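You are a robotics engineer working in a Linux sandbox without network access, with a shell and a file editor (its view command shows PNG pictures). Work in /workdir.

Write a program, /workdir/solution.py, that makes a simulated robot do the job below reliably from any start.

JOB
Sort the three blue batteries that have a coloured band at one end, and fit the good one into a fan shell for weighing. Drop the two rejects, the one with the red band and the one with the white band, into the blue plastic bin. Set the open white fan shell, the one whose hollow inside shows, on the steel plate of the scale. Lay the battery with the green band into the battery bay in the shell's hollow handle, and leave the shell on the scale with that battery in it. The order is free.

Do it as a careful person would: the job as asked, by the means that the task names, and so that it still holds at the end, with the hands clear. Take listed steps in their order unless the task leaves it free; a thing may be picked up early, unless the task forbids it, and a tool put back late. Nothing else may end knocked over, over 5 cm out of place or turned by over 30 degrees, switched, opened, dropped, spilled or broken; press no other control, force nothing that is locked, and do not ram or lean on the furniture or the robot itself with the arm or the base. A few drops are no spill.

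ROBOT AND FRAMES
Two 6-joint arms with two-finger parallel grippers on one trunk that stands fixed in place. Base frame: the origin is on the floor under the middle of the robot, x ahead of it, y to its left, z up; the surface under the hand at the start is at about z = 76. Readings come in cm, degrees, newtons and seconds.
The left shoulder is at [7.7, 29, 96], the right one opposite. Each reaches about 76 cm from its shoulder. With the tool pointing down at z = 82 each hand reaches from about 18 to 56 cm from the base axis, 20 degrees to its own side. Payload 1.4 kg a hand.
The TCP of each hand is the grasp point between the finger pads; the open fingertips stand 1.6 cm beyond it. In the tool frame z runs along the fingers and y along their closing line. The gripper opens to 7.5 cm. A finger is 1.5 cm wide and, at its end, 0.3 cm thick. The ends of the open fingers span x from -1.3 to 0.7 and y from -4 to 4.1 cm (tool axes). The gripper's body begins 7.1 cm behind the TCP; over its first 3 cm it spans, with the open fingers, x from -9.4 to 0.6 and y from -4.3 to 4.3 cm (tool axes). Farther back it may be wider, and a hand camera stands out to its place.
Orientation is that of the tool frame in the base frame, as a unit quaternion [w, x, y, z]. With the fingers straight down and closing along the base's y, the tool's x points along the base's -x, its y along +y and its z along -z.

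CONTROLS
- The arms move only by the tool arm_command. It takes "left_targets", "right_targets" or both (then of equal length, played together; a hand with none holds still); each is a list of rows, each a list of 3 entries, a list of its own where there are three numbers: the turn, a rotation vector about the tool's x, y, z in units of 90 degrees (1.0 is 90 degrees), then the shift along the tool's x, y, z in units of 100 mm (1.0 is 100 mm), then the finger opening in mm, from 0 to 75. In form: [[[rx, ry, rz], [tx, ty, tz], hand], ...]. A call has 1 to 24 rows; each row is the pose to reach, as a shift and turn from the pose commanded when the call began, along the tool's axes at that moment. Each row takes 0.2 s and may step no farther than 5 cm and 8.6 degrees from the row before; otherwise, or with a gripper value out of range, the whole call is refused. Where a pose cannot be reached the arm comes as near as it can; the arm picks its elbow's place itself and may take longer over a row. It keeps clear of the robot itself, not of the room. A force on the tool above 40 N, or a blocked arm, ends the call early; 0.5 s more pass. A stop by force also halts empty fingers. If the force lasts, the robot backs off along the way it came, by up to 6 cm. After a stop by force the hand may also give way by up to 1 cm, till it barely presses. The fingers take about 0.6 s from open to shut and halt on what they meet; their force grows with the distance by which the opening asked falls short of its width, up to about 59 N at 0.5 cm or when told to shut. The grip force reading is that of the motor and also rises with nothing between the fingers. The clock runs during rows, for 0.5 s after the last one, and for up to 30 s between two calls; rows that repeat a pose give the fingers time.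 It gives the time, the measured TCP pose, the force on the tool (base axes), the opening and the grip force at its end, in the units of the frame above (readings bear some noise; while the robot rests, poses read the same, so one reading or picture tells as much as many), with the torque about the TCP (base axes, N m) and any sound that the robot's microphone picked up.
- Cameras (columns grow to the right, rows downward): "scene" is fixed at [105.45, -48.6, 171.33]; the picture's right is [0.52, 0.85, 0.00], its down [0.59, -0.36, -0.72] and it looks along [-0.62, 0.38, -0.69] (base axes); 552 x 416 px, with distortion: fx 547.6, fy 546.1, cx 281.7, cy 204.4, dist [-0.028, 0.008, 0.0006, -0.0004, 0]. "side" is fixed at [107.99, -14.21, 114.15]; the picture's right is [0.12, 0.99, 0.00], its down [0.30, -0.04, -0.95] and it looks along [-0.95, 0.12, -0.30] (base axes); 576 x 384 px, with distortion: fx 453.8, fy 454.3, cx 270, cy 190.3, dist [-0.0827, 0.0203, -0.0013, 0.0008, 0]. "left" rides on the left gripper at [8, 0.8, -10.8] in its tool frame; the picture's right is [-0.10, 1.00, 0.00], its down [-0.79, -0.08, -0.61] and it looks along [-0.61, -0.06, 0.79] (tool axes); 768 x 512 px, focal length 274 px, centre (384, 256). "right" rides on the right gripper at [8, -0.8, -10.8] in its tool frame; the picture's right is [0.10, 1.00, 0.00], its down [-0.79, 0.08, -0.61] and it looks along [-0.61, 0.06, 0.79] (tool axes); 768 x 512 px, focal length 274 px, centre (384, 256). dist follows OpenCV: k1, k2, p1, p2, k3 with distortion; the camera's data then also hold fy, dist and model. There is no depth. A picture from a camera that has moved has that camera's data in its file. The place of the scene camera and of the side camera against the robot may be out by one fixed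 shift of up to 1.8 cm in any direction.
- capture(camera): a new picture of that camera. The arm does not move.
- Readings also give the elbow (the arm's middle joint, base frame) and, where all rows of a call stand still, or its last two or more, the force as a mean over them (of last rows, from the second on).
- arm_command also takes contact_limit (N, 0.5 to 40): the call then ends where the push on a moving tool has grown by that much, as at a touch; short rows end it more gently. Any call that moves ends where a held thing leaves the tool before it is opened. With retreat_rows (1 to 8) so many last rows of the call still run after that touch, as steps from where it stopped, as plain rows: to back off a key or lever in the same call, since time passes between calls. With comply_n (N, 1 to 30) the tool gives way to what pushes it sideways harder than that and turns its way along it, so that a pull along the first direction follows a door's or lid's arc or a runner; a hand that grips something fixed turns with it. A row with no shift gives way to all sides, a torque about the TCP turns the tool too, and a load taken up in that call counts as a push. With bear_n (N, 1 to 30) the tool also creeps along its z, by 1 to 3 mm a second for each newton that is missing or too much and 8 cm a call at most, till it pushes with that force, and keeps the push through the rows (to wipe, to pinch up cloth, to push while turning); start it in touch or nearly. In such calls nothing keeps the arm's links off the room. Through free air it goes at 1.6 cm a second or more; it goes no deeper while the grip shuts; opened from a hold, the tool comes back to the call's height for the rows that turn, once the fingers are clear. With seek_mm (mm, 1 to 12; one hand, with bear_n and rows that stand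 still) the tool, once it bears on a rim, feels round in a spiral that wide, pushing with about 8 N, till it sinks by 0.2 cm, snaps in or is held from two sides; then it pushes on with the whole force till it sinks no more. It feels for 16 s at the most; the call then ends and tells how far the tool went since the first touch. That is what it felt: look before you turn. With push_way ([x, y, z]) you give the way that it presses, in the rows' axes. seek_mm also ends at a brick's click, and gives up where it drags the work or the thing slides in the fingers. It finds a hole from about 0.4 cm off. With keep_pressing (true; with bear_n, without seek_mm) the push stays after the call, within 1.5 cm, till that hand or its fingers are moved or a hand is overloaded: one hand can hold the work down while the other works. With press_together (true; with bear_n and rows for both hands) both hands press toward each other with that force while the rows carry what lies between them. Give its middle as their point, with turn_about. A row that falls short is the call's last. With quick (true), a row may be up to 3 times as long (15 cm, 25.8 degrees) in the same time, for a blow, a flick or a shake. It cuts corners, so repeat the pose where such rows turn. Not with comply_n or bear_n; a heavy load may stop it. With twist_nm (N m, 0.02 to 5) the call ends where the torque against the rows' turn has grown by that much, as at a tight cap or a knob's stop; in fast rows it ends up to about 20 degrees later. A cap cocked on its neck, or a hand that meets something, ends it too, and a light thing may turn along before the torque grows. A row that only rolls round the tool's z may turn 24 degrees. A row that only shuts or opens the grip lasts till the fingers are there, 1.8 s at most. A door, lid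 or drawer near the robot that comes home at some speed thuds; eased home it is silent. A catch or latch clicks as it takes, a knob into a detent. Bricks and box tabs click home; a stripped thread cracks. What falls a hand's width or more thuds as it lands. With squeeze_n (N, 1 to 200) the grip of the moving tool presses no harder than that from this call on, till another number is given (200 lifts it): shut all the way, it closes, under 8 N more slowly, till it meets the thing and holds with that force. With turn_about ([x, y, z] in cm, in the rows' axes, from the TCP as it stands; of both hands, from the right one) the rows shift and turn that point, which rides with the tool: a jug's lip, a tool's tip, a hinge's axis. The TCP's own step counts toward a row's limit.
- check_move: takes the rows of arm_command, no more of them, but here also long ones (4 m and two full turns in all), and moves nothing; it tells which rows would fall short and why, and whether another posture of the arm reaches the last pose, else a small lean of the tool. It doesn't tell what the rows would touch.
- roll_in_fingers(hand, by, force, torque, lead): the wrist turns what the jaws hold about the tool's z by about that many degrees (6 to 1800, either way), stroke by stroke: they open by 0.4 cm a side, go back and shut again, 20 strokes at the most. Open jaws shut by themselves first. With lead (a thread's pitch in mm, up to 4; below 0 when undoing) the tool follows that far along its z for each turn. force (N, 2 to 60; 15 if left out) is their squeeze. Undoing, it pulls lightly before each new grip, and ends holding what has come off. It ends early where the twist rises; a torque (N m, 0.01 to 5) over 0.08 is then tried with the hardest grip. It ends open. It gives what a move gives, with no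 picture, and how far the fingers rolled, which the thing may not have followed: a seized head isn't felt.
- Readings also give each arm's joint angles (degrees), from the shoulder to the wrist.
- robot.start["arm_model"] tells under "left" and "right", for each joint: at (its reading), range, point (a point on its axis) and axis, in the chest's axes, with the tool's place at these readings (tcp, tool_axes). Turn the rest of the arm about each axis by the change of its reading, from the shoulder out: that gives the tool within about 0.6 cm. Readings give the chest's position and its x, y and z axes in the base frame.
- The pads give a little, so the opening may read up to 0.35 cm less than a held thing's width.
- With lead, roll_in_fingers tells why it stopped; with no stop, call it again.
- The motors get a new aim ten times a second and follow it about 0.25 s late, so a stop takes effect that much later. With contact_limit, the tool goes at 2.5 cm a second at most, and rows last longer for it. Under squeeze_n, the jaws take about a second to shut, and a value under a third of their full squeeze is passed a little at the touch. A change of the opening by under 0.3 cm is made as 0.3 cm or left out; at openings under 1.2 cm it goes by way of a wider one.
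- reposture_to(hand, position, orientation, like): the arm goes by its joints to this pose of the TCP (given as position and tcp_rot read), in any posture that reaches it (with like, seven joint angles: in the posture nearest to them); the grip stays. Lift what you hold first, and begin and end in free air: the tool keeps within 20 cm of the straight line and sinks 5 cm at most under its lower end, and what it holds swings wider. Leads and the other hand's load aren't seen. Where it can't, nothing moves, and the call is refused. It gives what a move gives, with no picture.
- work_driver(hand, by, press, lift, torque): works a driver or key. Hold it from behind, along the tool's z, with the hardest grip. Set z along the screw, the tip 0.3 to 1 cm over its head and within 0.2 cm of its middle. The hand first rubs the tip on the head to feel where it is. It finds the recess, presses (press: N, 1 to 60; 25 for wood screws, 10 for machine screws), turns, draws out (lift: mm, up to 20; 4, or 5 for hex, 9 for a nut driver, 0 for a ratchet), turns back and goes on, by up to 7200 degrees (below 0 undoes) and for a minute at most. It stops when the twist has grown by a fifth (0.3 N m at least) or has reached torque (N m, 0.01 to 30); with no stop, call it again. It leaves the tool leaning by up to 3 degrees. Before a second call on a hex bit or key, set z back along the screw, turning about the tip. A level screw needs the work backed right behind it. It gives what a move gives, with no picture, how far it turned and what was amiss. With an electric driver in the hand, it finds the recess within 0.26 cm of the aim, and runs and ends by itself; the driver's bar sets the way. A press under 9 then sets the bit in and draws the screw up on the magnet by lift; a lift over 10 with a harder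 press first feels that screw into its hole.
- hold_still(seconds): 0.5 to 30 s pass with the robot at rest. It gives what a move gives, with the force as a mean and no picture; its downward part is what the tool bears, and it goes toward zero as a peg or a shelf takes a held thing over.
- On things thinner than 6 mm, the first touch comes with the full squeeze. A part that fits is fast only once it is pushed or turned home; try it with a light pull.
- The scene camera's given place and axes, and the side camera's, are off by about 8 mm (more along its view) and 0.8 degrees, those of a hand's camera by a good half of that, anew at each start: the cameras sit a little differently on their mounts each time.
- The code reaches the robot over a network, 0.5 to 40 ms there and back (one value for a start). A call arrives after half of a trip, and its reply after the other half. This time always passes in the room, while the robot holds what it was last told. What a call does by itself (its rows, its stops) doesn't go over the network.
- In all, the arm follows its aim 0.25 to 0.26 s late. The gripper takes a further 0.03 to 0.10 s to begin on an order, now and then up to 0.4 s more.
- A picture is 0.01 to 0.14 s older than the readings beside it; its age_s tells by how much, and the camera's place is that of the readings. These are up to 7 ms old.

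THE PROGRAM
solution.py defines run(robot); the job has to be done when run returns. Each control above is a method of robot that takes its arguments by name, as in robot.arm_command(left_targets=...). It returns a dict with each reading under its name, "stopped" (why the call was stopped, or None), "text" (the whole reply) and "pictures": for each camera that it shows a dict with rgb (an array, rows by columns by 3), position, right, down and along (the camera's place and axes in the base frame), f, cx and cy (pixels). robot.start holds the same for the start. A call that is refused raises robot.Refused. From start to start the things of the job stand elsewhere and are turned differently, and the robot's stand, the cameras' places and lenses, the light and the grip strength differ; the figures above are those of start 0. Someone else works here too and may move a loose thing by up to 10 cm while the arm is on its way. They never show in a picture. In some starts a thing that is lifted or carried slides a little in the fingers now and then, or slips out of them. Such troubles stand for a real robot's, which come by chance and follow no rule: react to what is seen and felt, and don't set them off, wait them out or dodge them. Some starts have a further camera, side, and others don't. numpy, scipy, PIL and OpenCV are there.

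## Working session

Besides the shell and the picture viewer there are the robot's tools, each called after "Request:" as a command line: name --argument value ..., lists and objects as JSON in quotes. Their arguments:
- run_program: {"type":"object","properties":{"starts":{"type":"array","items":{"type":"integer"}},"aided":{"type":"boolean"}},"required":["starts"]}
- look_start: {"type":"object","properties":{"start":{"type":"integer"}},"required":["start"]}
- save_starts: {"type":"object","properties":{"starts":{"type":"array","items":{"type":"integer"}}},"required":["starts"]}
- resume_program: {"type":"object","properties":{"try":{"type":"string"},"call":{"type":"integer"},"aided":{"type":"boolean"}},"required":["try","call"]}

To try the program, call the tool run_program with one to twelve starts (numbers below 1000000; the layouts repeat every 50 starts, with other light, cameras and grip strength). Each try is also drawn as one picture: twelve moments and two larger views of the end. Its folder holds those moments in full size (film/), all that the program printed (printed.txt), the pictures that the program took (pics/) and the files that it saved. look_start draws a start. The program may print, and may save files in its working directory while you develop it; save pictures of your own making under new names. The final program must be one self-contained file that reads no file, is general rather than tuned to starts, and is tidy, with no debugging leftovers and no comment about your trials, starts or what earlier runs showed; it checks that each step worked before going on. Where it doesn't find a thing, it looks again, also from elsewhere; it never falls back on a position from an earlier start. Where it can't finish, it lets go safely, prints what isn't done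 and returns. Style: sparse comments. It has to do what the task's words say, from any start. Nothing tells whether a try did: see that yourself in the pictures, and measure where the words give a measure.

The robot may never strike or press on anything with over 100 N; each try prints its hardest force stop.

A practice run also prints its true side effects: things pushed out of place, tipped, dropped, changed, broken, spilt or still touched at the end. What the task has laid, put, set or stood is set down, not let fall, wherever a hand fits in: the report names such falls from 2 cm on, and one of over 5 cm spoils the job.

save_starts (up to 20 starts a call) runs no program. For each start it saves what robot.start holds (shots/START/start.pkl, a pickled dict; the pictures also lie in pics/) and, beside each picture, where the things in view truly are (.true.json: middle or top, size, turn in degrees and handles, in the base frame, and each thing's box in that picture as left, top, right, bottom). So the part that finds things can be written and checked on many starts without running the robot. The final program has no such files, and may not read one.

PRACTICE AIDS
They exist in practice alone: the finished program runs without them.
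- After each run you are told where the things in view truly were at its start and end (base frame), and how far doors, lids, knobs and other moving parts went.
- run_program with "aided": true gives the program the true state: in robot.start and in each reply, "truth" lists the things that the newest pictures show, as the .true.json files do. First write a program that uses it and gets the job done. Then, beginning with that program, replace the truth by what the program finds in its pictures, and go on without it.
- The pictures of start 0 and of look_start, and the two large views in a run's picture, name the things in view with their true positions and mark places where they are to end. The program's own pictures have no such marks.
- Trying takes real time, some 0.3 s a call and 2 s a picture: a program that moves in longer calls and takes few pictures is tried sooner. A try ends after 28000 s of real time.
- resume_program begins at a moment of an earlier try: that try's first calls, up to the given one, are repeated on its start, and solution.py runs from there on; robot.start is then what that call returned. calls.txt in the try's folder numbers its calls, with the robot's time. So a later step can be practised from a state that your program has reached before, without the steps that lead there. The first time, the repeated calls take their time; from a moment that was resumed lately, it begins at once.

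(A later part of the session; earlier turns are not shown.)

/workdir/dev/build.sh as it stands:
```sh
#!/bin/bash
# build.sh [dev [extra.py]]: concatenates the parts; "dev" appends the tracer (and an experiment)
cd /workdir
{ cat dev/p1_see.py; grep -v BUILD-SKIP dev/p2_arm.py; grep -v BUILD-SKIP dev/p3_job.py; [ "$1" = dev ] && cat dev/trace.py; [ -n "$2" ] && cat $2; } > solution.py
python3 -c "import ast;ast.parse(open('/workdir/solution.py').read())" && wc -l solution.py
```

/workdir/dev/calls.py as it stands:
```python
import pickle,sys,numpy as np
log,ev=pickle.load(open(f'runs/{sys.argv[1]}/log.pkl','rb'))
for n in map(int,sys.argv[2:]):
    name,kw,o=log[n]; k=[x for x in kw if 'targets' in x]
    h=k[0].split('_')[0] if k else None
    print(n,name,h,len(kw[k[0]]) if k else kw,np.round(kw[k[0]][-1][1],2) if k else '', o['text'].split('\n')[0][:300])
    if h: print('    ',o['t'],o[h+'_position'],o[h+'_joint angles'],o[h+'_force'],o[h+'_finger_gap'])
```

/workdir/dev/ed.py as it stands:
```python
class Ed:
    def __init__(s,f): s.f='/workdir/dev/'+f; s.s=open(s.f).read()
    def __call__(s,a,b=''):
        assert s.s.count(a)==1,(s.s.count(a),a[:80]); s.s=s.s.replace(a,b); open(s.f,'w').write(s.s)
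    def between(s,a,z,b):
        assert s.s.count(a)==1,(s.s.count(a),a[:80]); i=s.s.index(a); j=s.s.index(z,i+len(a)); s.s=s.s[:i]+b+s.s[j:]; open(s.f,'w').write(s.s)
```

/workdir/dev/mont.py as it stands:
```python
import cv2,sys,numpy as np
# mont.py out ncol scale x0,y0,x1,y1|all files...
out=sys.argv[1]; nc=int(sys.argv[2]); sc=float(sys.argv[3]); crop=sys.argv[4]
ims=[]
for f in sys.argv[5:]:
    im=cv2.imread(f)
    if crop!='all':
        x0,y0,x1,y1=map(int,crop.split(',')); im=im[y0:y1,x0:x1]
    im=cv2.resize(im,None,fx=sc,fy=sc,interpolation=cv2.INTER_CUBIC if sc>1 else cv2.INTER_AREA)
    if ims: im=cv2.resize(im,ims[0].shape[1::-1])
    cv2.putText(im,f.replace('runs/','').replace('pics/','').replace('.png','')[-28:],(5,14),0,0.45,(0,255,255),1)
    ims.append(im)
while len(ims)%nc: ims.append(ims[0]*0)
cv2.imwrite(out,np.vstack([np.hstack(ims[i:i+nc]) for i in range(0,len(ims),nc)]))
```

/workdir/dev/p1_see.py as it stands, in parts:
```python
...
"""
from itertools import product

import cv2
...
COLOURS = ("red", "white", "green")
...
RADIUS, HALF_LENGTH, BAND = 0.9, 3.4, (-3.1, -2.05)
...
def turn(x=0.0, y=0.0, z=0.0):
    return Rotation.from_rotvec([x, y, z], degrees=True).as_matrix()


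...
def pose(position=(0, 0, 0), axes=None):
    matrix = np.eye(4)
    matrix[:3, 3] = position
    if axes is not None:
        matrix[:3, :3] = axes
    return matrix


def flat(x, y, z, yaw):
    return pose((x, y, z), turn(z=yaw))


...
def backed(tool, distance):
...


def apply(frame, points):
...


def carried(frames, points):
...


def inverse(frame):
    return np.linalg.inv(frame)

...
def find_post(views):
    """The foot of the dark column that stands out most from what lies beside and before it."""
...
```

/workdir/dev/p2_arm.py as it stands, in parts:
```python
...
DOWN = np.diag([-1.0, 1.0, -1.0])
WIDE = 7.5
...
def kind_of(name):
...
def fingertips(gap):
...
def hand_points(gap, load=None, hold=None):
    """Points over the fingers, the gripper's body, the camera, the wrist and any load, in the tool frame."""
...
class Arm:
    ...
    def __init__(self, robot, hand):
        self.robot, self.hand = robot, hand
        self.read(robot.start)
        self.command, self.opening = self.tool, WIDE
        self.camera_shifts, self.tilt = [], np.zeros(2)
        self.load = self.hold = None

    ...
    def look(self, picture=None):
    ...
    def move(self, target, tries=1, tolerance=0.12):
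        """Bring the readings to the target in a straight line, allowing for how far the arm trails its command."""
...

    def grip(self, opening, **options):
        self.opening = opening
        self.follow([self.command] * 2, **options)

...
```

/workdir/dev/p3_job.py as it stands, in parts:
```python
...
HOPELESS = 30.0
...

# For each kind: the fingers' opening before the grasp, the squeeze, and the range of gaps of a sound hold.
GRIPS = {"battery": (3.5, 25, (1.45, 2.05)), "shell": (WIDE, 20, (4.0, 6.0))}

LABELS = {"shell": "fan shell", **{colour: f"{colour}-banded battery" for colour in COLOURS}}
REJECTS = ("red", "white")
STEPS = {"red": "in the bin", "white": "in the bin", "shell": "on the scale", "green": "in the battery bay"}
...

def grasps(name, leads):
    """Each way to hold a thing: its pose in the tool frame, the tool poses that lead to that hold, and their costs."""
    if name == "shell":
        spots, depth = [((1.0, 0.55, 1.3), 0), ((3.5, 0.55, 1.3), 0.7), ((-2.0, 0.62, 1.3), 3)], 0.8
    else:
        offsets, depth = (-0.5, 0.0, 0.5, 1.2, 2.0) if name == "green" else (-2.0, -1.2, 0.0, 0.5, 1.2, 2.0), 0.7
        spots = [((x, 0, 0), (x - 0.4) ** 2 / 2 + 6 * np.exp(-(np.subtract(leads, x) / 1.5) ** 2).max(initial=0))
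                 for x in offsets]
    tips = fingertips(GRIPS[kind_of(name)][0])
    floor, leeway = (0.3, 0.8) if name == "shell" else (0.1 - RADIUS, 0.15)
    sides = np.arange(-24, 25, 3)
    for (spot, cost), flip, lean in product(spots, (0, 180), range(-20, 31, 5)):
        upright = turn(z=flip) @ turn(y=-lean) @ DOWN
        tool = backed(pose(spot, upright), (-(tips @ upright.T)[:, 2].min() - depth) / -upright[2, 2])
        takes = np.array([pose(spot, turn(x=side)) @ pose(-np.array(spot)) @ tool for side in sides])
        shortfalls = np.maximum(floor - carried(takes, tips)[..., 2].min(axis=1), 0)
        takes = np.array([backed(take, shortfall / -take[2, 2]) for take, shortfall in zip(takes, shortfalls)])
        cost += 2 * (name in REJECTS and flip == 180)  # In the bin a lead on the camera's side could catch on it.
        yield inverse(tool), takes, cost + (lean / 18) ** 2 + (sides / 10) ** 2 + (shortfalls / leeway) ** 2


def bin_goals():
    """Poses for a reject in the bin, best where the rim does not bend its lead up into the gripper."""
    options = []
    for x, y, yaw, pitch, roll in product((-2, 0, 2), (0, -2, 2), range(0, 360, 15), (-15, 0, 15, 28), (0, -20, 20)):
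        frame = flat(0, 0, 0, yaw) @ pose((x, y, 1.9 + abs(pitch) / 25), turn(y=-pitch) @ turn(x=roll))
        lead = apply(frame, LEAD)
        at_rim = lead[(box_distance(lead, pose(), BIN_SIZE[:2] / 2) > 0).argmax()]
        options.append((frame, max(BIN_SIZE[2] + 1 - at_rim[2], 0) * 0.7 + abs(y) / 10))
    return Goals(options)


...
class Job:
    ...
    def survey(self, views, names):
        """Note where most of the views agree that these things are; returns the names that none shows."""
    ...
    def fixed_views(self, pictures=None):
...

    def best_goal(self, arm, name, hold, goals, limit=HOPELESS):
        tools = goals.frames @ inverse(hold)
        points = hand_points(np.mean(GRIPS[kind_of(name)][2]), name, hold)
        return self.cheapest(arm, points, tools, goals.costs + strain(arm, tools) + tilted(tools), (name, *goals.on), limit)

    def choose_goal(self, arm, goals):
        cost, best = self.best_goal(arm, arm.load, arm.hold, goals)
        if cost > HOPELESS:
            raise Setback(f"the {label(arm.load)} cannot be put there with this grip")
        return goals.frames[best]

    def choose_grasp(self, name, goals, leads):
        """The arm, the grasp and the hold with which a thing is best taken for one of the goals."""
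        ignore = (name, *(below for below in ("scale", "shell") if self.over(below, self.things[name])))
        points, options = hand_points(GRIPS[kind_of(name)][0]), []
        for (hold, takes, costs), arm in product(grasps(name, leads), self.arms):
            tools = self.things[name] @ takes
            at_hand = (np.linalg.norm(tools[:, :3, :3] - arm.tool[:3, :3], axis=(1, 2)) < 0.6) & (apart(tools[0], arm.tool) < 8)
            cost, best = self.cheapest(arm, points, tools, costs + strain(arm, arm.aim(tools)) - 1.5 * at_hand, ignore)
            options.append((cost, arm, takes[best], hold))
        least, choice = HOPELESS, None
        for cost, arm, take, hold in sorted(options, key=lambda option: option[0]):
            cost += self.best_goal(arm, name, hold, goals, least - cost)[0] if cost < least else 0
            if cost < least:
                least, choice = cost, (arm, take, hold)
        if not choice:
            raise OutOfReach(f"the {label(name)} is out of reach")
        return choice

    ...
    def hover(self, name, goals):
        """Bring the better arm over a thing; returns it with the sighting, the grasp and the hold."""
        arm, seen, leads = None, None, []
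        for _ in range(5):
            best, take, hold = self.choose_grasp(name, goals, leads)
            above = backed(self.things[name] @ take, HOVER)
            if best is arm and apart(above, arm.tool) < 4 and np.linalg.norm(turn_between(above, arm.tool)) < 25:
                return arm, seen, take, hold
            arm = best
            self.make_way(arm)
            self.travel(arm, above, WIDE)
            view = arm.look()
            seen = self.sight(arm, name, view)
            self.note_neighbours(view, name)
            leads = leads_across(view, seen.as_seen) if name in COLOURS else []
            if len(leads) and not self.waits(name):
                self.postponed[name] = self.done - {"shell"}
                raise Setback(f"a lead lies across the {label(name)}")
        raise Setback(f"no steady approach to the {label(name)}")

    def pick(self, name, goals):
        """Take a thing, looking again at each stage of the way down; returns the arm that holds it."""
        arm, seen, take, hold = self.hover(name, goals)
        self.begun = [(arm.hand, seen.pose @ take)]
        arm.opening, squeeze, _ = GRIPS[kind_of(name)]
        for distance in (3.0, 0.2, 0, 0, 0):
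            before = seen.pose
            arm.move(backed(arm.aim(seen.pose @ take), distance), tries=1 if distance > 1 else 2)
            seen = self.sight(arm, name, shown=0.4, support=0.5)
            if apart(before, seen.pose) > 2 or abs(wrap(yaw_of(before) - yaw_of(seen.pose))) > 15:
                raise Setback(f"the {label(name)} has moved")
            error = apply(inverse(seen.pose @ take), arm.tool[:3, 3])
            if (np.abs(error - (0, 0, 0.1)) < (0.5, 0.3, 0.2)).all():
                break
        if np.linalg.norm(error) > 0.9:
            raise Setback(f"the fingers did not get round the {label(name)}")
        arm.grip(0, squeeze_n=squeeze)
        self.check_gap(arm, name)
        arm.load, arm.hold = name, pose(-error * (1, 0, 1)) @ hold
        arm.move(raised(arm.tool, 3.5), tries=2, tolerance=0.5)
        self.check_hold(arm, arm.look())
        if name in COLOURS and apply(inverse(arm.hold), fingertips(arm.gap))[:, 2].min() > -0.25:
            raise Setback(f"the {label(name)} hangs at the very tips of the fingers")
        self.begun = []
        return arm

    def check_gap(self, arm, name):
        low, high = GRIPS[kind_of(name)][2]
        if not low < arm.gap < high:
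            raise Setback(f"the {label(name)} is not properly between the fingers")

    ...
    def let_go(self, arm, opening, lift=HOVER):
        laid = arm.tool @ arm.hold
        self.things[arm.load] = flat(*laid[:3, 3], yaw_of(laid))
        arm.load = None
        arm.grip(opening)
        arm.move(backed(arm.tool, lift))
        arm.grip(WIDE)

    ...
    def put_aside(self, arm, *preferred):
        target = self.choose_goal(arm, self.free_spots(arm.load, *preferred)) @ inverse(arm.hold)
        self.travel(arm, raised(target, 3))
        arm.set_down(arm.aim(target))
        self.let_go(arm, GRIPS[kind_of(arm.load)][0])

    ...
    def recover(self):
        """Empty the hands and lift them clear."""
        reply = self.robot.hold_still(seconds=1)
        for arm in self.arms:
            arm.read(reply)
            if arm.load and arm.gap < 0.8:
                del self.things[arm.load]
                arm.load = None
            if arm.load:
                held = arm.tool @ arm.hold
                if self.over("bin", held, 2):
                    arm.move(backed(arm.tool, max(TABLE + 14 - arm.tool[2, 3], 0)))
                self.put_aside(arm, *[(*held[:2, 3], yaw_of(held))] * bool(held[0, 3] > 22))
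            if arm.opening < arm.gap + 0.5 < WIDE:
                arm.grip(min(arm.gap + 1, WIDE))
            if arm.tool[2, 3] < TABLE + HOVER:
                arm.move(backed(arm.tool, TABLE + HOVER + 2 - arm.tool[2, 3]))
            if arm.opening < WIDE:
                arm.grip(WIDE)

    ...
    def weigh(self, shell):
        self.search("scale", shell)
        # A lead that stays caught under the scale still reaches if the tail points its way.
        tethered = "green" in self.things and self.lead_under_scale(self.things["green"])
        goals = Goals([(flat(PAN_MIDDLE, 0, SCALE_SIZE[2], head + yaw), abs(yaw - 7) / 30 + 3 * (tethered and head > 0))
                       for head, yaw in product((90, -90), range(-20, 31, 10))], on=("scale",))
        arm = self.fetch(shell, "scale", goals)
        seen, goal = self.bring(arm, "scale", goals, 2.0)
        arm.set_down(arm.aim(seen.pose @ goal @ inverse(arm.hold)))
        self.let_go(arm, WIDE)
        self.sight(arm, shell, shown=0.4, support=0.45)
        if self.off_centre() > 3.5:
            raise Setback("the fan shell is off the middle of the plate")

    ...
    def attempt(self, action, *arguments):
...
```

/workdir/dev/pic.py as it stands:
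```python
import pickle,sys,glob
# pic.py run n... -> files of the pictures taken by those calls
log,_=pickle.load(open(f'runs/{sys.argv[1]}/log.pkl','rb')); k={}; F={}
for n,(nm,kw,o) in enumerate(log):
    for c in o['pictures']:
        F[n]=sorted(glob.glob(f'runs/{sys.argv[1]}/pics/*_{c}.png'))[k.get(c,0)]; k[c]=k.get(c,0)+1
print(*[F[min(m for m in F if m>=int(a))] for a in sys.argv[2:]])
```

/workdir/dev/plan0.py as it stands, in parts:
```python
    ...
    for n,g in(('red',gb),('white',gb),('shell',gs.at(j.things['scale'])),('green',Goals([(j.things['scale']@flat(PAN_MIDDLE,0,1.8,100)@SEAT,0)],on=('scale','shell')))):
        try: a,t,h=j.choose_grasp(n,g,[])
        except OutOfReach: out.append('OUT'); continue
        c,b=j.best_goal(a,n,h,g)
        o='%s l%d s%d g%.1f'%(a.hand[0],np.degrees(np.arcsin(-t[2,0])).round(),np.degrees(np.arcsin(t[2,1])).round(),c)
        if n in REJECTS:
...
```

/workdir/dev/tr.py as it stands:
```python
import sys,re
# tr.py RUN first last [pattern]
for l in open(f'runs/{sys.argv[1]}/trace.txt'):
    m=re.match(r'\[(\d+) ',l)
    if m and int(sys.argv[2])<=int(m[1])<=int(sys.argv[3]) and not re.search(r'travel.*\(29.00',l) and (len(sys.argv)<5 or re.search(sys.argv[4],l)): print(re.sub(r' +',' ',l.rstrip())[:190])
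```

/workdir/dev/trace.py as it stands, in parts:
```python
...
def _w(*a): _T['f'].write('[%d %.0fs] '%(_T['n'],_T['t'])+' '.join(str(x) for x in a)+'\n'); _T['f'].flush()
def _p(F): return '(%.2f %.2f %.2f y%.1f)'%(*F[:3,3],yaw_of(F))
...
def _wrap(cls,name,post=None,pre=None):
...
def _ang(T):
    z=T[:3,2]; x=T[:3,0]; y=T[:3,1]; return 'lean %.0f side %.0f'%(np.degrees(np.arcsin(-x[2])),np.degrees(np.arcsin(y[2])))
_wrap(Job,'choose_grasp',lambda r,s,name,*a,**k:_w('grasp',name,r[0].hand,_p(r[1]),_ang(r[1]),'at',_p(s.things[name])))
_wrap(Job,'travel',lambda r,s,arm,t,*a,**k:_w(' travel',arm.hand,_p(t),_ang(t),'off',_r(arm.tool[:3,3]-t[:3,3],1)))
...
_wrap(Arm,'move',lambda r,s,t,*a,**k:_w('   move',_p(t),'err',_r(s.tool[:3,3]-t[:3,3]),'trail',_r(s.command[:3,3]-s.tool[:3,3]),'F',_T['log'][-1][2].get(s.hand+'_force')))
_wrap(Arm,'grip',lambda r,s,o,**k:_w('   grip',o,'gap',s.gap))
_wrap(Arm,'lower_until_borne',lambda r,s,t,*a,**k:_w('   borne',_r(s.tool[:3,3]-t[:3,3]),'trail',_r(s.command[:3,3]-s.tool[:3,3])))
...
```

```bash
cd /workdir/dev; python3 - <<'E'
from ed import Ed
e=Ed('p1_see.py')
e('''from itertools import product
''','''from collections import namedtuple
from itertools import product
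''')
e=Ed('p2_arm.py')
e('''self.load = self.hold = None''','''self.load = self.hold = self.grip = None''')
e('''    def grip(self, opening, **options):''','''    def open_to(self, opening, **options):''')
e=Ed('p3_job.py')
e.between('# For each kind: the fingers','LABELS =','''# A way to grip: the opening before and after, the squeeze, the gaps of a sound hold, how far the fingertips reach
# below the spot, and how far the tool may tilt about the thing's length.
Grip = namedtuple("Grip", "opening squeeze gaps depth tilt")
ROUND_BATTERY = Grip(3.5, 25, (1.45, 2.05), 0.7, 24)
ROUND_SHELL = Grip(WIDE, 20, (4.0, 6.0), 0.8, 12)
BY_WALL = Grip(2.6, 20, (-1.0, 1.0), 0.5, 33)

''')
e.between('def grasps(name','def bin_goals','''def grasp_spots(name, leads):
    if name == "shell":
        return [(ROUND_SHELL, pose((1.0, 0.55, 1.3)), 0), (ROUND_SHELL, pose((3.5, 0.55, 1.3)), 0.7),
                (ROUND_SHELL, pose((-2.0, 0.62, 1.3)), 3),
                (BY_WALL, flat(-2.3, -1.55, 1.9, -5), 5), (BY_WALL, flat(0, 2.95, 1.9, 5), 5)]
    offsets = (-0.5, 0.0, 0.5, 1.2, 2.0) if name == "green" else (-2.0, -1.2, 0.0, 0.5, 1.2, 2.0)
    return [(ROUND_BATTERY, pose((x, 0, 0)),
             (x - 0.4) ** 2 / 2 + 6 * np.exp(-(np.subtract(leads, x) / 1.5) ** 2).max(initial=0)) for x in offsets]


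def grasps(name, leads):
    """Each way to hold a thing: the grip, its pose in the tool frame, the tool poses that lead there, their costs."""
    floor, leeway = (0.3, 0.8) if name == "shell" else (0.1 - RADIUS, 0.15)
    for (grip, spot, cost), flip, lean in product(grasp_spots(name, leads), (0, 180), range(-20, 31, 5)):
        tips, sides = fingertips(grip.opening), np.arange(-grip.tilt, grip.tilt + 1, 3)
        upright = pose(axes=turn(z=flip) @ turn(y=-lean) @ DOWN)
        upright = backed(upright, (-apply(upright, tips)[:, 2].min() - grip.depth) / -upright[2, 2])
        takes = np.array([spot @ pose(axes=turn(x=side)) @ upright for side in sides])
        shortfalls = np.maximum(floor - carried(takes, tips)[..., 2].min(axis=1), 0)
        takes = np.array([backed(take, shortfall / -take[2, 2]) for take, shortfall in zip(takes, shortfalls)])
        cost += 2 * (name in REJECTS and flip == 180)  # In the bin a lead on the camera's side could catch on it.
        costs = cost + (lean / 18) ** 2 + (2.4 * sides / grip.tilt) ** 2 / (1 if name in COLOURS else 3)
        yield grip, inverse(spot @ upright), takes, costs + (shortfalls / leeway) ** 2


''')
e('''    def best_goal(self, arm, name, hold, goals, limit=HOPELESS):
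        tools = goals.frames @ inverse(hold)
        points = hand_points(np.mean(GRIPS[kind_of(name)][2]), name, hold)''','''    def best_goal(self, arm, name, grip, hold, goals, limit=HOPELESS):
        tools = goals.frames @ inverse(hold)
        points = hand_points(np.mean(grip.gaps), name, hold)''')
e('''self.best_goal(arm, arm.load, arm.hold, goals)''','''self.best_goal(arm, arm.load, arm.grip, arm.hold, goals)''')
e('''"""The arm, the grasp and the hold with which''','''"""The arm, the grip, the tool's pose and the hold with which''')
e('''        points, options = hand_points(GRIPS[kind_of(name)][0]), []
        for (hold, takes, costs), arm in product(grasps(name, leads), self.arms):
            tools = self.things[name] @ takes
''','''        options = []
        for (grip, hold, takes, costs), arm in product(grasps(name, leads), self.arms):
            tools, points = self.things[name] @ takes, hand_points(grip.opening)
''')
e('''options.append((cost, arm, takes[best], hold))''','''options.append((cost, arm, grip, takes[best], hold))''')
e('''for cost, arm, take, hold in sorted(''','''for cost, arm, grip, take, hold in sorted(''')
e('''self.best_goal(arm, name, hold, goals, least - cost)''','''self.best_goal(arm, name, grip, hold, goals, least - cost)''')
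e('''cost, (arm, take, hold)''','''cost, (arm, grip, take, hold)''')
e('''best, take, hold = self.choose_grasp''','''best, grip, take, hold = self.choose_grasp''')
e('''                return arm, seen, take, hold
''','''                arm.grip = grip
                return arm, seen, take, hold
''')
e('''        arm.opening, squeeze, _ = GRIPS[kind_of(name)]
''','''        arm.opening = arm.grip.opening
''')
e('''arm.grip(0, squeeze_n=squeeze)''','''arm.open_to(0, squeeze_n=arm.grip.squeeze)''')
e('''low, high = GRIPS[kind_of(name)][2]''','''low, high = arm.grip.gaps''')
e('''        arm.grip(opening)
        arm.move(backed(arm.tool, lift))
        arm.grip(WIDE)''','''        arm.open_to(opening)
        arm.move(backed(arm.tool, lift))
        arm.open_to(WIDE)''')
e('''self.let_go(arm, GRIPS[kind_of(arm.load)][0])''','''self.let_go(arm, arm.grip.opening)''')
e('''if arm.load and arm.gap < 0.8:''','''if arm.load and arm.gap < arm.grip.gaps[0] / 2:''')
e('''arm.grip(min(arm.gap + 1, WIDE))''','''arm.open_to(min(arm.gap + 1, WIDE))''')
e('''                arm.grip(WIDE)''','''                arm.open_to(WIDE)''')
e('''self.let_go(arm, WIDE)''','''self.let_go(arm, arm.grip.opening)''')
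e=Ed('trace.py')
e("""_w('grasp',name,r[0].hand,_p(r[1]),_ang(r[1]),""","""_w('grasp',name,r[0].hand,r[1].opening,_p(r[2]),_ang(r[2]),""")
e("_wrap(Arm,'grip'","_wrap(Arm,'open_to'")
e=Ed('plan0.py')
e("try: a,t,h=","try: a,gr,t,h=")
e("j.best_goal(a,n,h,g)","j.best_goal(a,n,gr,h,g)")
e("o='%s l%d","o=('WALL ' if gr is BY_WALL else '')+'%s l%d")
e("        try: a,gr","        if len(sys.argv)>3 and n!=sys.argv[3]: continue\n        try: a,gr")
E
cd ..; grep -n "GRIPS\|\.grip(" dev/p*_*.py; python3 dev/plan0.py 0 40 shell | tr -d "'[]" | cut -d' ' -f1-7 | paste - - - 
```

```text
0  r l15 s-3 g0.5 1.6	1  r l-10 s6 g0.3 1.4	2  r l25 s-6 g1.2 1.5
3  r l-10 s9 g0.3 1.3	4  r l-10 s6 g0.3 1.4	5  r l-5 s3 g0.2 1.3
6  r l0 s12 g0.2 1.5	7  r l10 s3 g0.3 1.5	8  r l25 s-6 g1.2 1.5
9  WALL r l8 s-33 g0.4	10  r l10 s-3 g0.3 1.6	11  r l20 s-9 g0.8 1.5
12  WALL r l0 s-18 g0.1	13  r l20 s-6 g0.8 1.5	14  r l20 s-9 g1.0 1.5
15  r l15 s-6 g0.5 1.5	16  r l10 s3 g0.3 1.6	17  WALL r l21 s-33 g1.2
18  r l20 s9 g0.8 1.4	19  r l20 s-3 g0.8 1.5	20  WALL r l5 s18 g0.2
21  l l30 s0 g2.4 1.6	22  r l15 s-6 g0.5 1.4	23  r l20 s-6 g1.3 1.4
24  r l0 s12 g0.8 1.5	25  r l20 s-3 g1.0 1.5	26  r l-15 s12 g0.5 1.3
27  r l10 s-3 g0.3 1.5	28  r l-5 s0 g0.3 1.4	29  r l5 s3 g0.4 1.5
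30  r l15 s3 g2.3 1.5	31  r l30 s-6 g1.8 1.5	32  r l-5 s-12 g0.4 1.4
33  r l25 s-9 g1.3 1.4	34  r l0 s9 g0.9 1.4	35  r l15 s6 g0.5 1.4
36  r l5 s-3 g0.1 1.3	37  r l-5 s-3 g0.2 1.4	38  r l15 s0 g0.5 1.4
39  WALL r l0 s27 g0.2		
```

```bash
cd /workdir; cat > dev/x_shell.py <<'E'

def _run(robot):
    job=Job(robot); P=robot.start['pictures']
    views=job.fixed_views(P)+[a.look(P[a.hand]) for a in job.arms]
    job.things['post']=find_post(views); job.survey(views,['scale','bin',*STEPS])
    for k in range(3):
        if job.attempt(job.weigh,'shell'): break
        job.attempt(job.recover)
E
dev/build.sh dev dev/x_shell.py
```

```text
1337 solution.py
```

Request:
run_program --starts '[59,67,89]' --aided true

```text
start 59: the program ran to its end; ended at 34 s after 28 calls; force stops 0; side effects: none; picture: runs/018_start59/film.png
truly, at the start (base frame, cm): red-ringed battery middle [40.6, -1.5, 76.9], turned -34.0 degrees; parts bin middle [47.9, 24.6, 79.3], turned -51.0 degrees; white-ringed battery middle [32.7, 15.4, 76.9], turned 167.0 degrees; fan shell middle [63.8, -0.7, 77.3], turned 82.0 degrees; bench scale pan top [47.8, -22.0, 77.8], turned -90.0 degrees; green-ringed battery middle [51.8, -0.6, 76.9], turned 80.0 degrees; battery bay top [63.2, -1.4, 76.2], turned 82.0 degrees; bench scale tare button middle [37.4, -27.5, 77.9], slid to -0.0 (shut 0.0, open 0.2); bench scale middle [46.0, -22.0, 76.9], turned -90.0 degrees; battery lead middle [21.3, 17.3, 71.7]; white-ringed battery plug middle [22.4, 13.4, 70.4], turned -13.0 degrees; battery lead middle [51.2, -7.8, 76.2]; battery lead middle [52.5, 10.8, 76.2]; fan wheel middle [64.2, 6.2, 77.2], turned to 0.0 degrees (shut 0.0, open 360.0)
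truly, at the end (base frame, cm): red-ringed battery middle [40.6, -1.5, 76.9], turned -34.0 degrees; parts bin middle [47.9, 24.6, 79.3], turned -51.0 degrees; white-ringed battery middle [32.7, 15.4, 76.9], turned 167.0 degrees; fan shell middle [47.9, -22.0, 79.1], turned 98.0 degrees; bench scale pan top [47.8, -22.0, 77.8], turned -90.0 degrees; green-ringed battery middle [51.8, -0.6, 76.9], turned 80.0 degrees; battery bay top [47.4, -22.8, 78.0], turned 98.0 degrees; bench scale middle [46.0, -22.0, 76.9], turned -90.0 degrees; bench scale tare button middle [37.4, -27.5, 77.9], slid to -0.0 (shut 0.0, open 0.2); fan wheel middle [46.3, -15.2, 79.0], turned to 3.3 degrees (shut 0.0, open 360.0); battery lead middle [51.2, -7.8, 76.2]; coiled-lead battery middle [46.1, -49.0, 77.3], turned 0.0 degrees; coiled-lead battery middle [44.6, -51.1, 77.3], turned 180.0 degrees; coiled-lead battery middle [43.7, -53.1, 77.3], turned 0.0 degrees; battery middle [63.5, -47.0, 76.9], turned -96.0 degrees; coiled-lead battery middle [45.8, -55.2, 77.3], turned 180.0 degrees
truly, parts that move: bench scale tare button slides from 0 (shut) to 2 (open) mm: -0 at the start, -0 to -0 on the way, -0 at the end; fan wheel turns from 0 (shut) to 360 (open) degrees: 0 at the start, 0 to 3.4 on the way, 3.3 at the end

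start 67: the program ran to its end; ended at 139 s after 81 calls; force stops 0; side effects: shell left was dropped, not set down; fan shell was let fall 73 cm into its place; picture: runs/018_start67/film.png
truly, at the start (base frame, cm): red-ringed battery middle [54.6, 7.8, 76.9], turned 62.0 degrees; parts bin middle [44.4, 25.4, 79.3], turned 88.0 degrees; white-ringed battery middle [31.7, 7.2, 76.9], turned -45.0 degrees; fan shell middle [63.6, 1.0, 77.3], turned -100.0 degrees; bench scale pan top [47.8, -22.0, 77.8], turned -90.0 degrees; green-ringed battery middle [43.0, -0.3, 76.9], turned -44.0 degrees; battery bay top [64.3, 1.6, 76.2], turned -100.0 degrees; battery lead middle [29.4, -1.9, 73.2]; bench scale tare button middle [37.4, -27.5, 77.9], slid to -0.0 (shut 0.0, open 0.2); bench scale middle [46.0, -22.0, 76.9], turned -90.0 degrees; battery lead middle [52.1, -7.3, 76.2]; battery lead middle [59.6, 19.1, 76.2]; fan wheel middle [62.9, -5.9, 77.2], turned to -0.0 degrees (shut 0.0, open 360.0)
truly, at the end (base frame, cm): red-ringed battery middle [54.6, 7.8, 76.9], turned 62.0 degrees; parts bin middle [44.4, 25.4, 79.3], turned 88.0 degrees; white-ringed battery middle [31.7, 7.2, 76.9], turned -45.0 degrees; fan shell middle [30.5, -16.2, 1.1], turned 34.0 degrees; bench scale pan top [47.8, -22.0, 77.8], turned -90.0 degrees; green-ringed battery middle [43.0, -0.3, 76.9], turned -44.0 degrees; bench scale tare button middle [37.4, -27.5, 77.9], slid to -0.0 (shut 0.0, open 0.2); battery lead middle [29.5, -1.7, 73.0]; bench scale middle [46.0, -22.0, 76.9], turned -90.0 degrees; battery lead middle [52.1, -7.3, 76.2]; green-ringed battery plug middle [50.8, -1.0, 76.2], turned 81.0 degrees; coiled-lead battery middle [46.1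, -49.0, 77.3], turned 0.0 degrees; coiled-lead battery middle [44.6, -51.1, 77.3], turned 180.0 degrees; battery lead middle [59.6, 19.1, 76.2]; coiled-lead battery middle [43.7, -53.1, 77.3], turned 0.0 degrees
truly, parts that move: bench scale tare button slides from 0 (shut) to 2 (open) mm: -0 at the start, -0 to -0 on the way, -0 at the end; fan wheel turns from 0 (shut) to 360 (open) degrees: -0 at the start, -0.1 to 1.2 on the way, 1.2 at the end
setback: the fan shell is not where it was
setback: could not find the fan shell
setback: could not find the fan shell

start 89: the program ran to its end; ended at 33 s after 27 calls; force stops 0; side effects: none; picture: runs/018_start89/film.png
truly, at the start (base frame, cm): red-ringed battery middle [44.9, 3.8, 76.9], turned 57.0 degrees; parts bin middle [48.2, 26.3, 79.3], turned -108.0 degrees; white-ringed battery middle [31.1, 11.2, 76.9], turned -91.0 degrees; fan shell middle [60.9, -0.8, 77.3], turned -58.0 degrees; bench scale pan top [47.8, -22.0, 77.8], turned -90.0 degrees; green-ringed battery middle [40.4, -5.3, 76.9], turned -159.0 degrees; battery bay top [61.0, 0.1, 76.2], turned -58.0 degrees; battery lead middle [30.3, -10.6, 76.1]; battery lead middle [32.1, -1.6, 76.2]; bench scale tare button middle [37.4, -27.5, 77.9], slid to -0.0 (shut 0.0, open 0.2); battery lead middle [49.4, 14.6, 77.3]; bench scale middle [46.0, -22.0, 76.9], turned -90.0 degrees
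truly, at the end (base frame, cm): red-ringed battery middle [44.9, 3.8, 76.9], turned 57.0 degrees; parts bin middle [48.2, 26.3, 79.3], turned -108.0 degrees; white-ringed battery middle [31.1, 11.2, 76.9], turned -91.0 degrees; fan shell middle [48.2, -22.1, 79.1], turned -81.0 degrees; bench scale pan top [47.8, -22.0, 77.8], turned -90.0 degrees; green-ringed battery middle [40.4, -5.3, 76.9], turned -159.0 degrees; battery bay top [48.6, -21.3, 78.0], turned -81.0 degrees; bench scale middle [46.0, -22.0, 76.9], turned -90.0 degrees; fan wheel middle [49.9, -28.8, 79.0], turned to 0.3 degrees (shut 0.0, open 360.0); bench scale tare button middle [37.4, -27.5, 77.9], slid to -0.0 (shut 0.0, open 0.2); battery lead middle [30.3, -10.6, 76.1]; battery lead middle [32.1, -1.6, 76.2]; coiled-lead battery middle [44.6, -51.1, 77.3], turned 180.0 degrees; battery lead middle [49.4, 14.6, 77.3]; battery middle [63.5, -47.0, 76.9], turned -96.0 degrees; coiled-lead battery middle [43.7, -53.1, 77.3], turned 0.0 degrees
truly, parts that move: bench scale tare button slides from 0 (shut) to 2 (open) mm: -0 at the start, -0 to -0 on the way, -0 at the end; fan wheel turns from 0 (shut) to 360 (open) degrees: 0 at the start, 0 to 0.3 on the way, 0.3 at the end
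```

```bash
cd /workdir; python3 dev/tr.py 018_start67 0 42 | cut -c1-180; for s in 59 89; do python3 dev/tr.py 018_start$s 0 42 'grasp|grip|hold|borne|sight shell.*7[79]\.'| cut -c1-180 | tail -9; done
```

```text
[0 0s] survey [('scale', '(44.95 -22.04 77.60 y-0.2)'), ('bin', '(44.23 24.91 76.43 y-1.7)'), ('red', '(53.33 7.72 76.96 y62.0)'), ('white', '(30.51 7.03 76.98 y-44.9)'), ('shell',
[0 0s] == weigh shell
[0 0s] grasp shell right 2.6 (-1.80 -2.25 2.91 y9.3) lean 21 side -33 at (62.46 0.98 76.50 y-100.9)
[2 10s] travel right (55.27 0.73 86.25 y-91.7) lean 21 side -33 off [-0.3, 0.1, 0.1]
[3 10s] sight shell (63.85 0.62 76.27 y-103.1) sh 0.76 su 0.89 tilt [-0.0, 5.1] tool-in [1.8, -8.75, 10.08] TRUE [63.6, 1.0, 77.3] y-100.0 t0
[3 10s] SETBACK in choose_grasp : the fan shell is out of reach
[3 10s] grasp shell left 2.6 (-2.25 -2.13 2.89 y-2.5) lean 4 side -30 at (63.85 0.62 76.27 y-103.1)
[5 21s] travel left (57.78 3.94 86.93 y-105.6) lean 4 side -30 off [-0.2, 0.2, 0.3]
[6 21s] sight shell (63.73 0.56 77.13 y-100.7) sh 0.85 su 0.86 tilt [-4.2, -2.7] tool-in [-2.37, -6.74, 10.11] TRUE [63.6, 1.0, 77.3] y-100.0 t0
[6 21s] grasp shell left 2.6 (-2.25 -2.08 2.92 y-2.7) lean 4 side -27 at (63.73 0.56 77.13 y-100.7)
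[7 23s] move (60.61 3.47 82.63 y-103.3) err [0.02, -0.07, 0.18] trail [0.2, -0.14, -0.5] F [-7.6, 2.6, 1.3]
[8 23s] sight shell (63.66 0.53 77.29 y-100.3) sh 0.77 su 0.81 tilt [-4.1, -2.2] tool-in [-2.28, -3.49, 5.52] TRUE [63.6, 1.0, 77.3] y-100.0 t0
[10 26s] move (61.92 3.13 80.39 y-102.9) err [0.02, -0.04, -0.07] trail [-0.03, 0.18, -0.57] F [-7.3, 2.5, 0.3]
[11 26s] sight shell (63.66 0.44 77.27 y-100.2) sh 0.72 su 0.83 tilt [-3.8, -2.4] tool-in [-2.3, -2.16, 3.05] TRUE [63.6, 1.0, 77.3] y-100.0 t0
[12 26s] move (62.01 3.02 80.20 y-102.8) err [-0.04, 0.03, 0.06] trail [0.02, 0.15, -0.64] F [-5.4, 1.1, 1.2]
[13 26s] sight shell (63.64 0.40 77.24 y-100.1) sh 0.71 su 0.82 tilt [-3.6, -2.6] tool-in [-2.31, -2.1, 3.02] TRUE [63.6, 1.0, 77.3] y-100.0 t0
[14 29s] grip 0 gap 0.22
[16 32s] move (62.10 2.98 83.99 y-102.9) err [0.15, -0.03, 0.09] trail [0.55, -0.17, 1.76] F [-1.2, 0.1, -2.9]
[17 32s] hold shell [2.3, -1.46, 3.43] x-axis [1.0, -0.06, -0.0] z [-0.01, -0.07, -1.0] gap 0.22 fit [0.57, 0.85] TRUE [63.8, 1.0, 81.4] y-100.0 t22
[17 32s] == put_aside
[18 35s] travel left (32.38 -4.43 82.33 y176.5) lean 0 side -4 off [0.3, 0.0, 0.4]
[21 38s] move (32.38 -4.43 80.33 y176.5) err [-0.21, 0.18, -0.19] trail [-0.07, -0.18, -0.08] F [-4.0, 3.1, -0.5]
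[25 42s] borne [-0.16, 0.11, 1.18] trail [-0.12, -0.11, -1.05]
[26 43s] grip 2.6 gap 2.63
[27 45s] move (32.36 -3.85 88.20 y176.2) err [-0.52, 0.32, -1.71] trail [0.27, -0.21, 0.94] F [3.8, -3.3, -2.1]
[28 46s] grip 7.5 gap 7.47
[28 46s] grasp shell right 7.5 (1.00 0.55 2.10 y-0.0) lean -0 side 0 at (29.81 -5.85 76.19 y179.6)
[30 57s] travel right (28.80 -6.40 87.29 y179.6) lean -0 side 0 off [-0.0, -0.2, 0.3]
[31 57s] SETBACK in sight : the fan shell is not where it was
[31 57s] == recover
[32 59s] == weigh shell
[32 59s] == overview
[37 63s] survey [] missing ['shell']
[38 66s] travel left (36.00 24.00 94.00 y180.0) lean -0 side 0 off [-0.4, 0.0, 0.1]
[39 66s] survey [] missing ['shell']
[39 66s] binned shell False TRUE [30.5, -16.2, 1.1] y34.0 t177
[40 69s] travel left (42.00 6.00 94.00 y140.0) lean -0 side 0 off [0.3, -0.1, 0.4]
[41 69s] survey [] missing ['shell']
[41 69s] binned shell False TRUE [30.5, -16.2, 1.1] y34.0 t177
[42 72s] travel left (30.00 6.00 94.00 y170.0) lean -0 side 0 off [0.0, 0.0, -0.3]
[5 11s] sight shell (64.12 -1.23 75.35 y83.0) sh 0.67 su 0.96 tilt [2.9, 0.9] tool-in [-0.82, 5.33, 6.06] TRUE [63.8, -0.7, 77.3] y82.0 t0
[8 13s] sight shell (64.11 -1.12 75.46 y82.7) sh 0.59 su 0.96 tilt [2.7, 0.7] tool-in [-0.43, 3.35, 2.96] TRUE [63.8, -0.7, 77.3] y82.0 t0
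[9 16s] grip 0 gap 0.25
[12 18s] hold shell [0.75, -2.62, 3.33] x-axis [-0.96, -0.09, 0.25] z [-0.25, -0.08, -0.97] gap 0.25 fit [0.5, 0.96] TRUE [63.9, -0.7, 82.2] y84.0 t29
[14 21s] hold shell [0.79, -2.61, 3.34] x-axis [-0.96, -0.09, 0.26] z [-0.25, -0.09, -0.96] gap 0.25 fit [0.51, 0.96] TRUE [47.5, -21.0, 80.7] y101.0 t3
[24 30s] borne [0.6, 0.1, 0.83] trail [-0.26, 0.04, -1.3]
[25 31s] grip 2.6 gap 2.65
[27 34s] grip 7.5 gap 7.5
[28 34s] sight shell (48.03 -22.28 77.42 y97.5) sh 0.90 su 0.89 tilt [3.3, 1.1] tool-in [-2.82, 3.54, 9.6] TRUE [47.9, -22.0, 79.1] y98.0 t0
[7 12s] sight shell (61.01 -0.80 75.03 y-55.2) sh 0.62 su 0.95 tilt [-2.3, 2.1] tool-in [-2.5, -2.16, 3.08] TRUE [60.9, -0.8, 77.3] y-58.0 t0
[9 13s] sight shell (61.04 -0.86 75.05 y-55.2) sh 0.61 su 0.98 tilt [-2.3, 2.1] tool-in [-2.54, -2.01, 2.91] TRUE [60.9, -0.8, 77.3] y-58.0 t0
[10 16s] grip 0 gap 0.22
[13 18s] hold shell [-1.73, 1.59, 3.78] x-axis [-0.98, 0.08, 0.19] z [-0.18, 0.07, -0.98] gap 0.22 fit [0.36, 0.96] TRUE [61.7, -0.1, 82.0] y-55.0 t28
[15 21s] hold shell [-1.71, 1.6, 3.72] x-axis [-0.98, 0.08, 0.19] z [-0.18, 0.08, -0.98] gap 0.22 fit [0.36, 0.96] TRUE [47.5, -22.2, 82.8] y-83.0 t4
[23 28s] borne [0.19, 0.02, 0.92] trail [-0.12, -0.16, -1.16]
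[24 30s] grip 2.6 gap 2.59
[26 33s] grip 7.5 gap 7.49
[27 33s] sight shell (48.04 -21.83 77.25 y-78.1) sh 1.00 su 0.98 tilt [-1.1, 2.8] tool-in [-3.65, -2.09, 10.31] TRUE [48.2, -22.1, 79.1] y-81.0 t0
```

```bash
cd /workdir; ls runs/018_start67/film; python3 dev/calls.py 018_start67 25 26 27 28 29 30 | cut -c1-200; python3 dev/mont.py /tmp/a.png 2 1 all $(python3 dev/pic.py 018_start67 17 31) runs/018_start67/film/0[34]*
```

```text
00_0s.png
01_16s.png
02_29s.png
03_41s.png
04_52s.png
05_63s.png
06_76s.png
07_89s.png
08_102s.png
09_111s.png
10_125s.png
11_139s.png
25 arm_command left 2 [-0.    0.    0.04] t: 41.8
     41.8 [32.22, -4.32, 79.51] [47.5, 48.8, 0.0, 78.0, 50.4, 87.2, 43.7] [-1.6, 1.8, 4.0] 0.22
26 arm_command left 3 [0. 0. 0.] t: 43.1
     43.1 [32.36, -4.53, 79.23] [47.5, 49.2, 0.0, 78.1, 49.5, 87.1, 43.7] [-0.9, 0.4, 2.3] 2.63
27 arm_command left 6 [ 0.01  0.   -0.9 ] t: 44.8
     44.8 [31.84, -3.53, 86.49] [47.1, 43.1, 0.0, 71.9, 63.7, 87.0, 43.5] [3.8, -3.3, -2.1] 2.63
28 arm_command left 3 [0. 0. 0.] t: 46.3
     46.3 [31.85, -3.59, 86.61] [47.1, 42.9, 0.0, 71.8, 63.7, 87.0, 43.5] [2.1, -1.7, -0.8] 7.47
29 arm_command left 23 [ 0.6   4.25 -1.56] t: 52.5
     52.5 [29.35, 39.96, 99.92] [-22.7, 5.5, 0.0, 94.5, 79.9, 89.9, -2.7] [3.2, 0.6, 1.7] 7.47
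30 arm_command right 18 [1.17 3.15 1.27] t: 56.6
     56.6 [28.76, -6.6, 87.56] [40.6, 22.5, 0.0, 101.7, 55.6, 89.8, 40.9] [-1.7, -1.4, 0.9] 7.51
```

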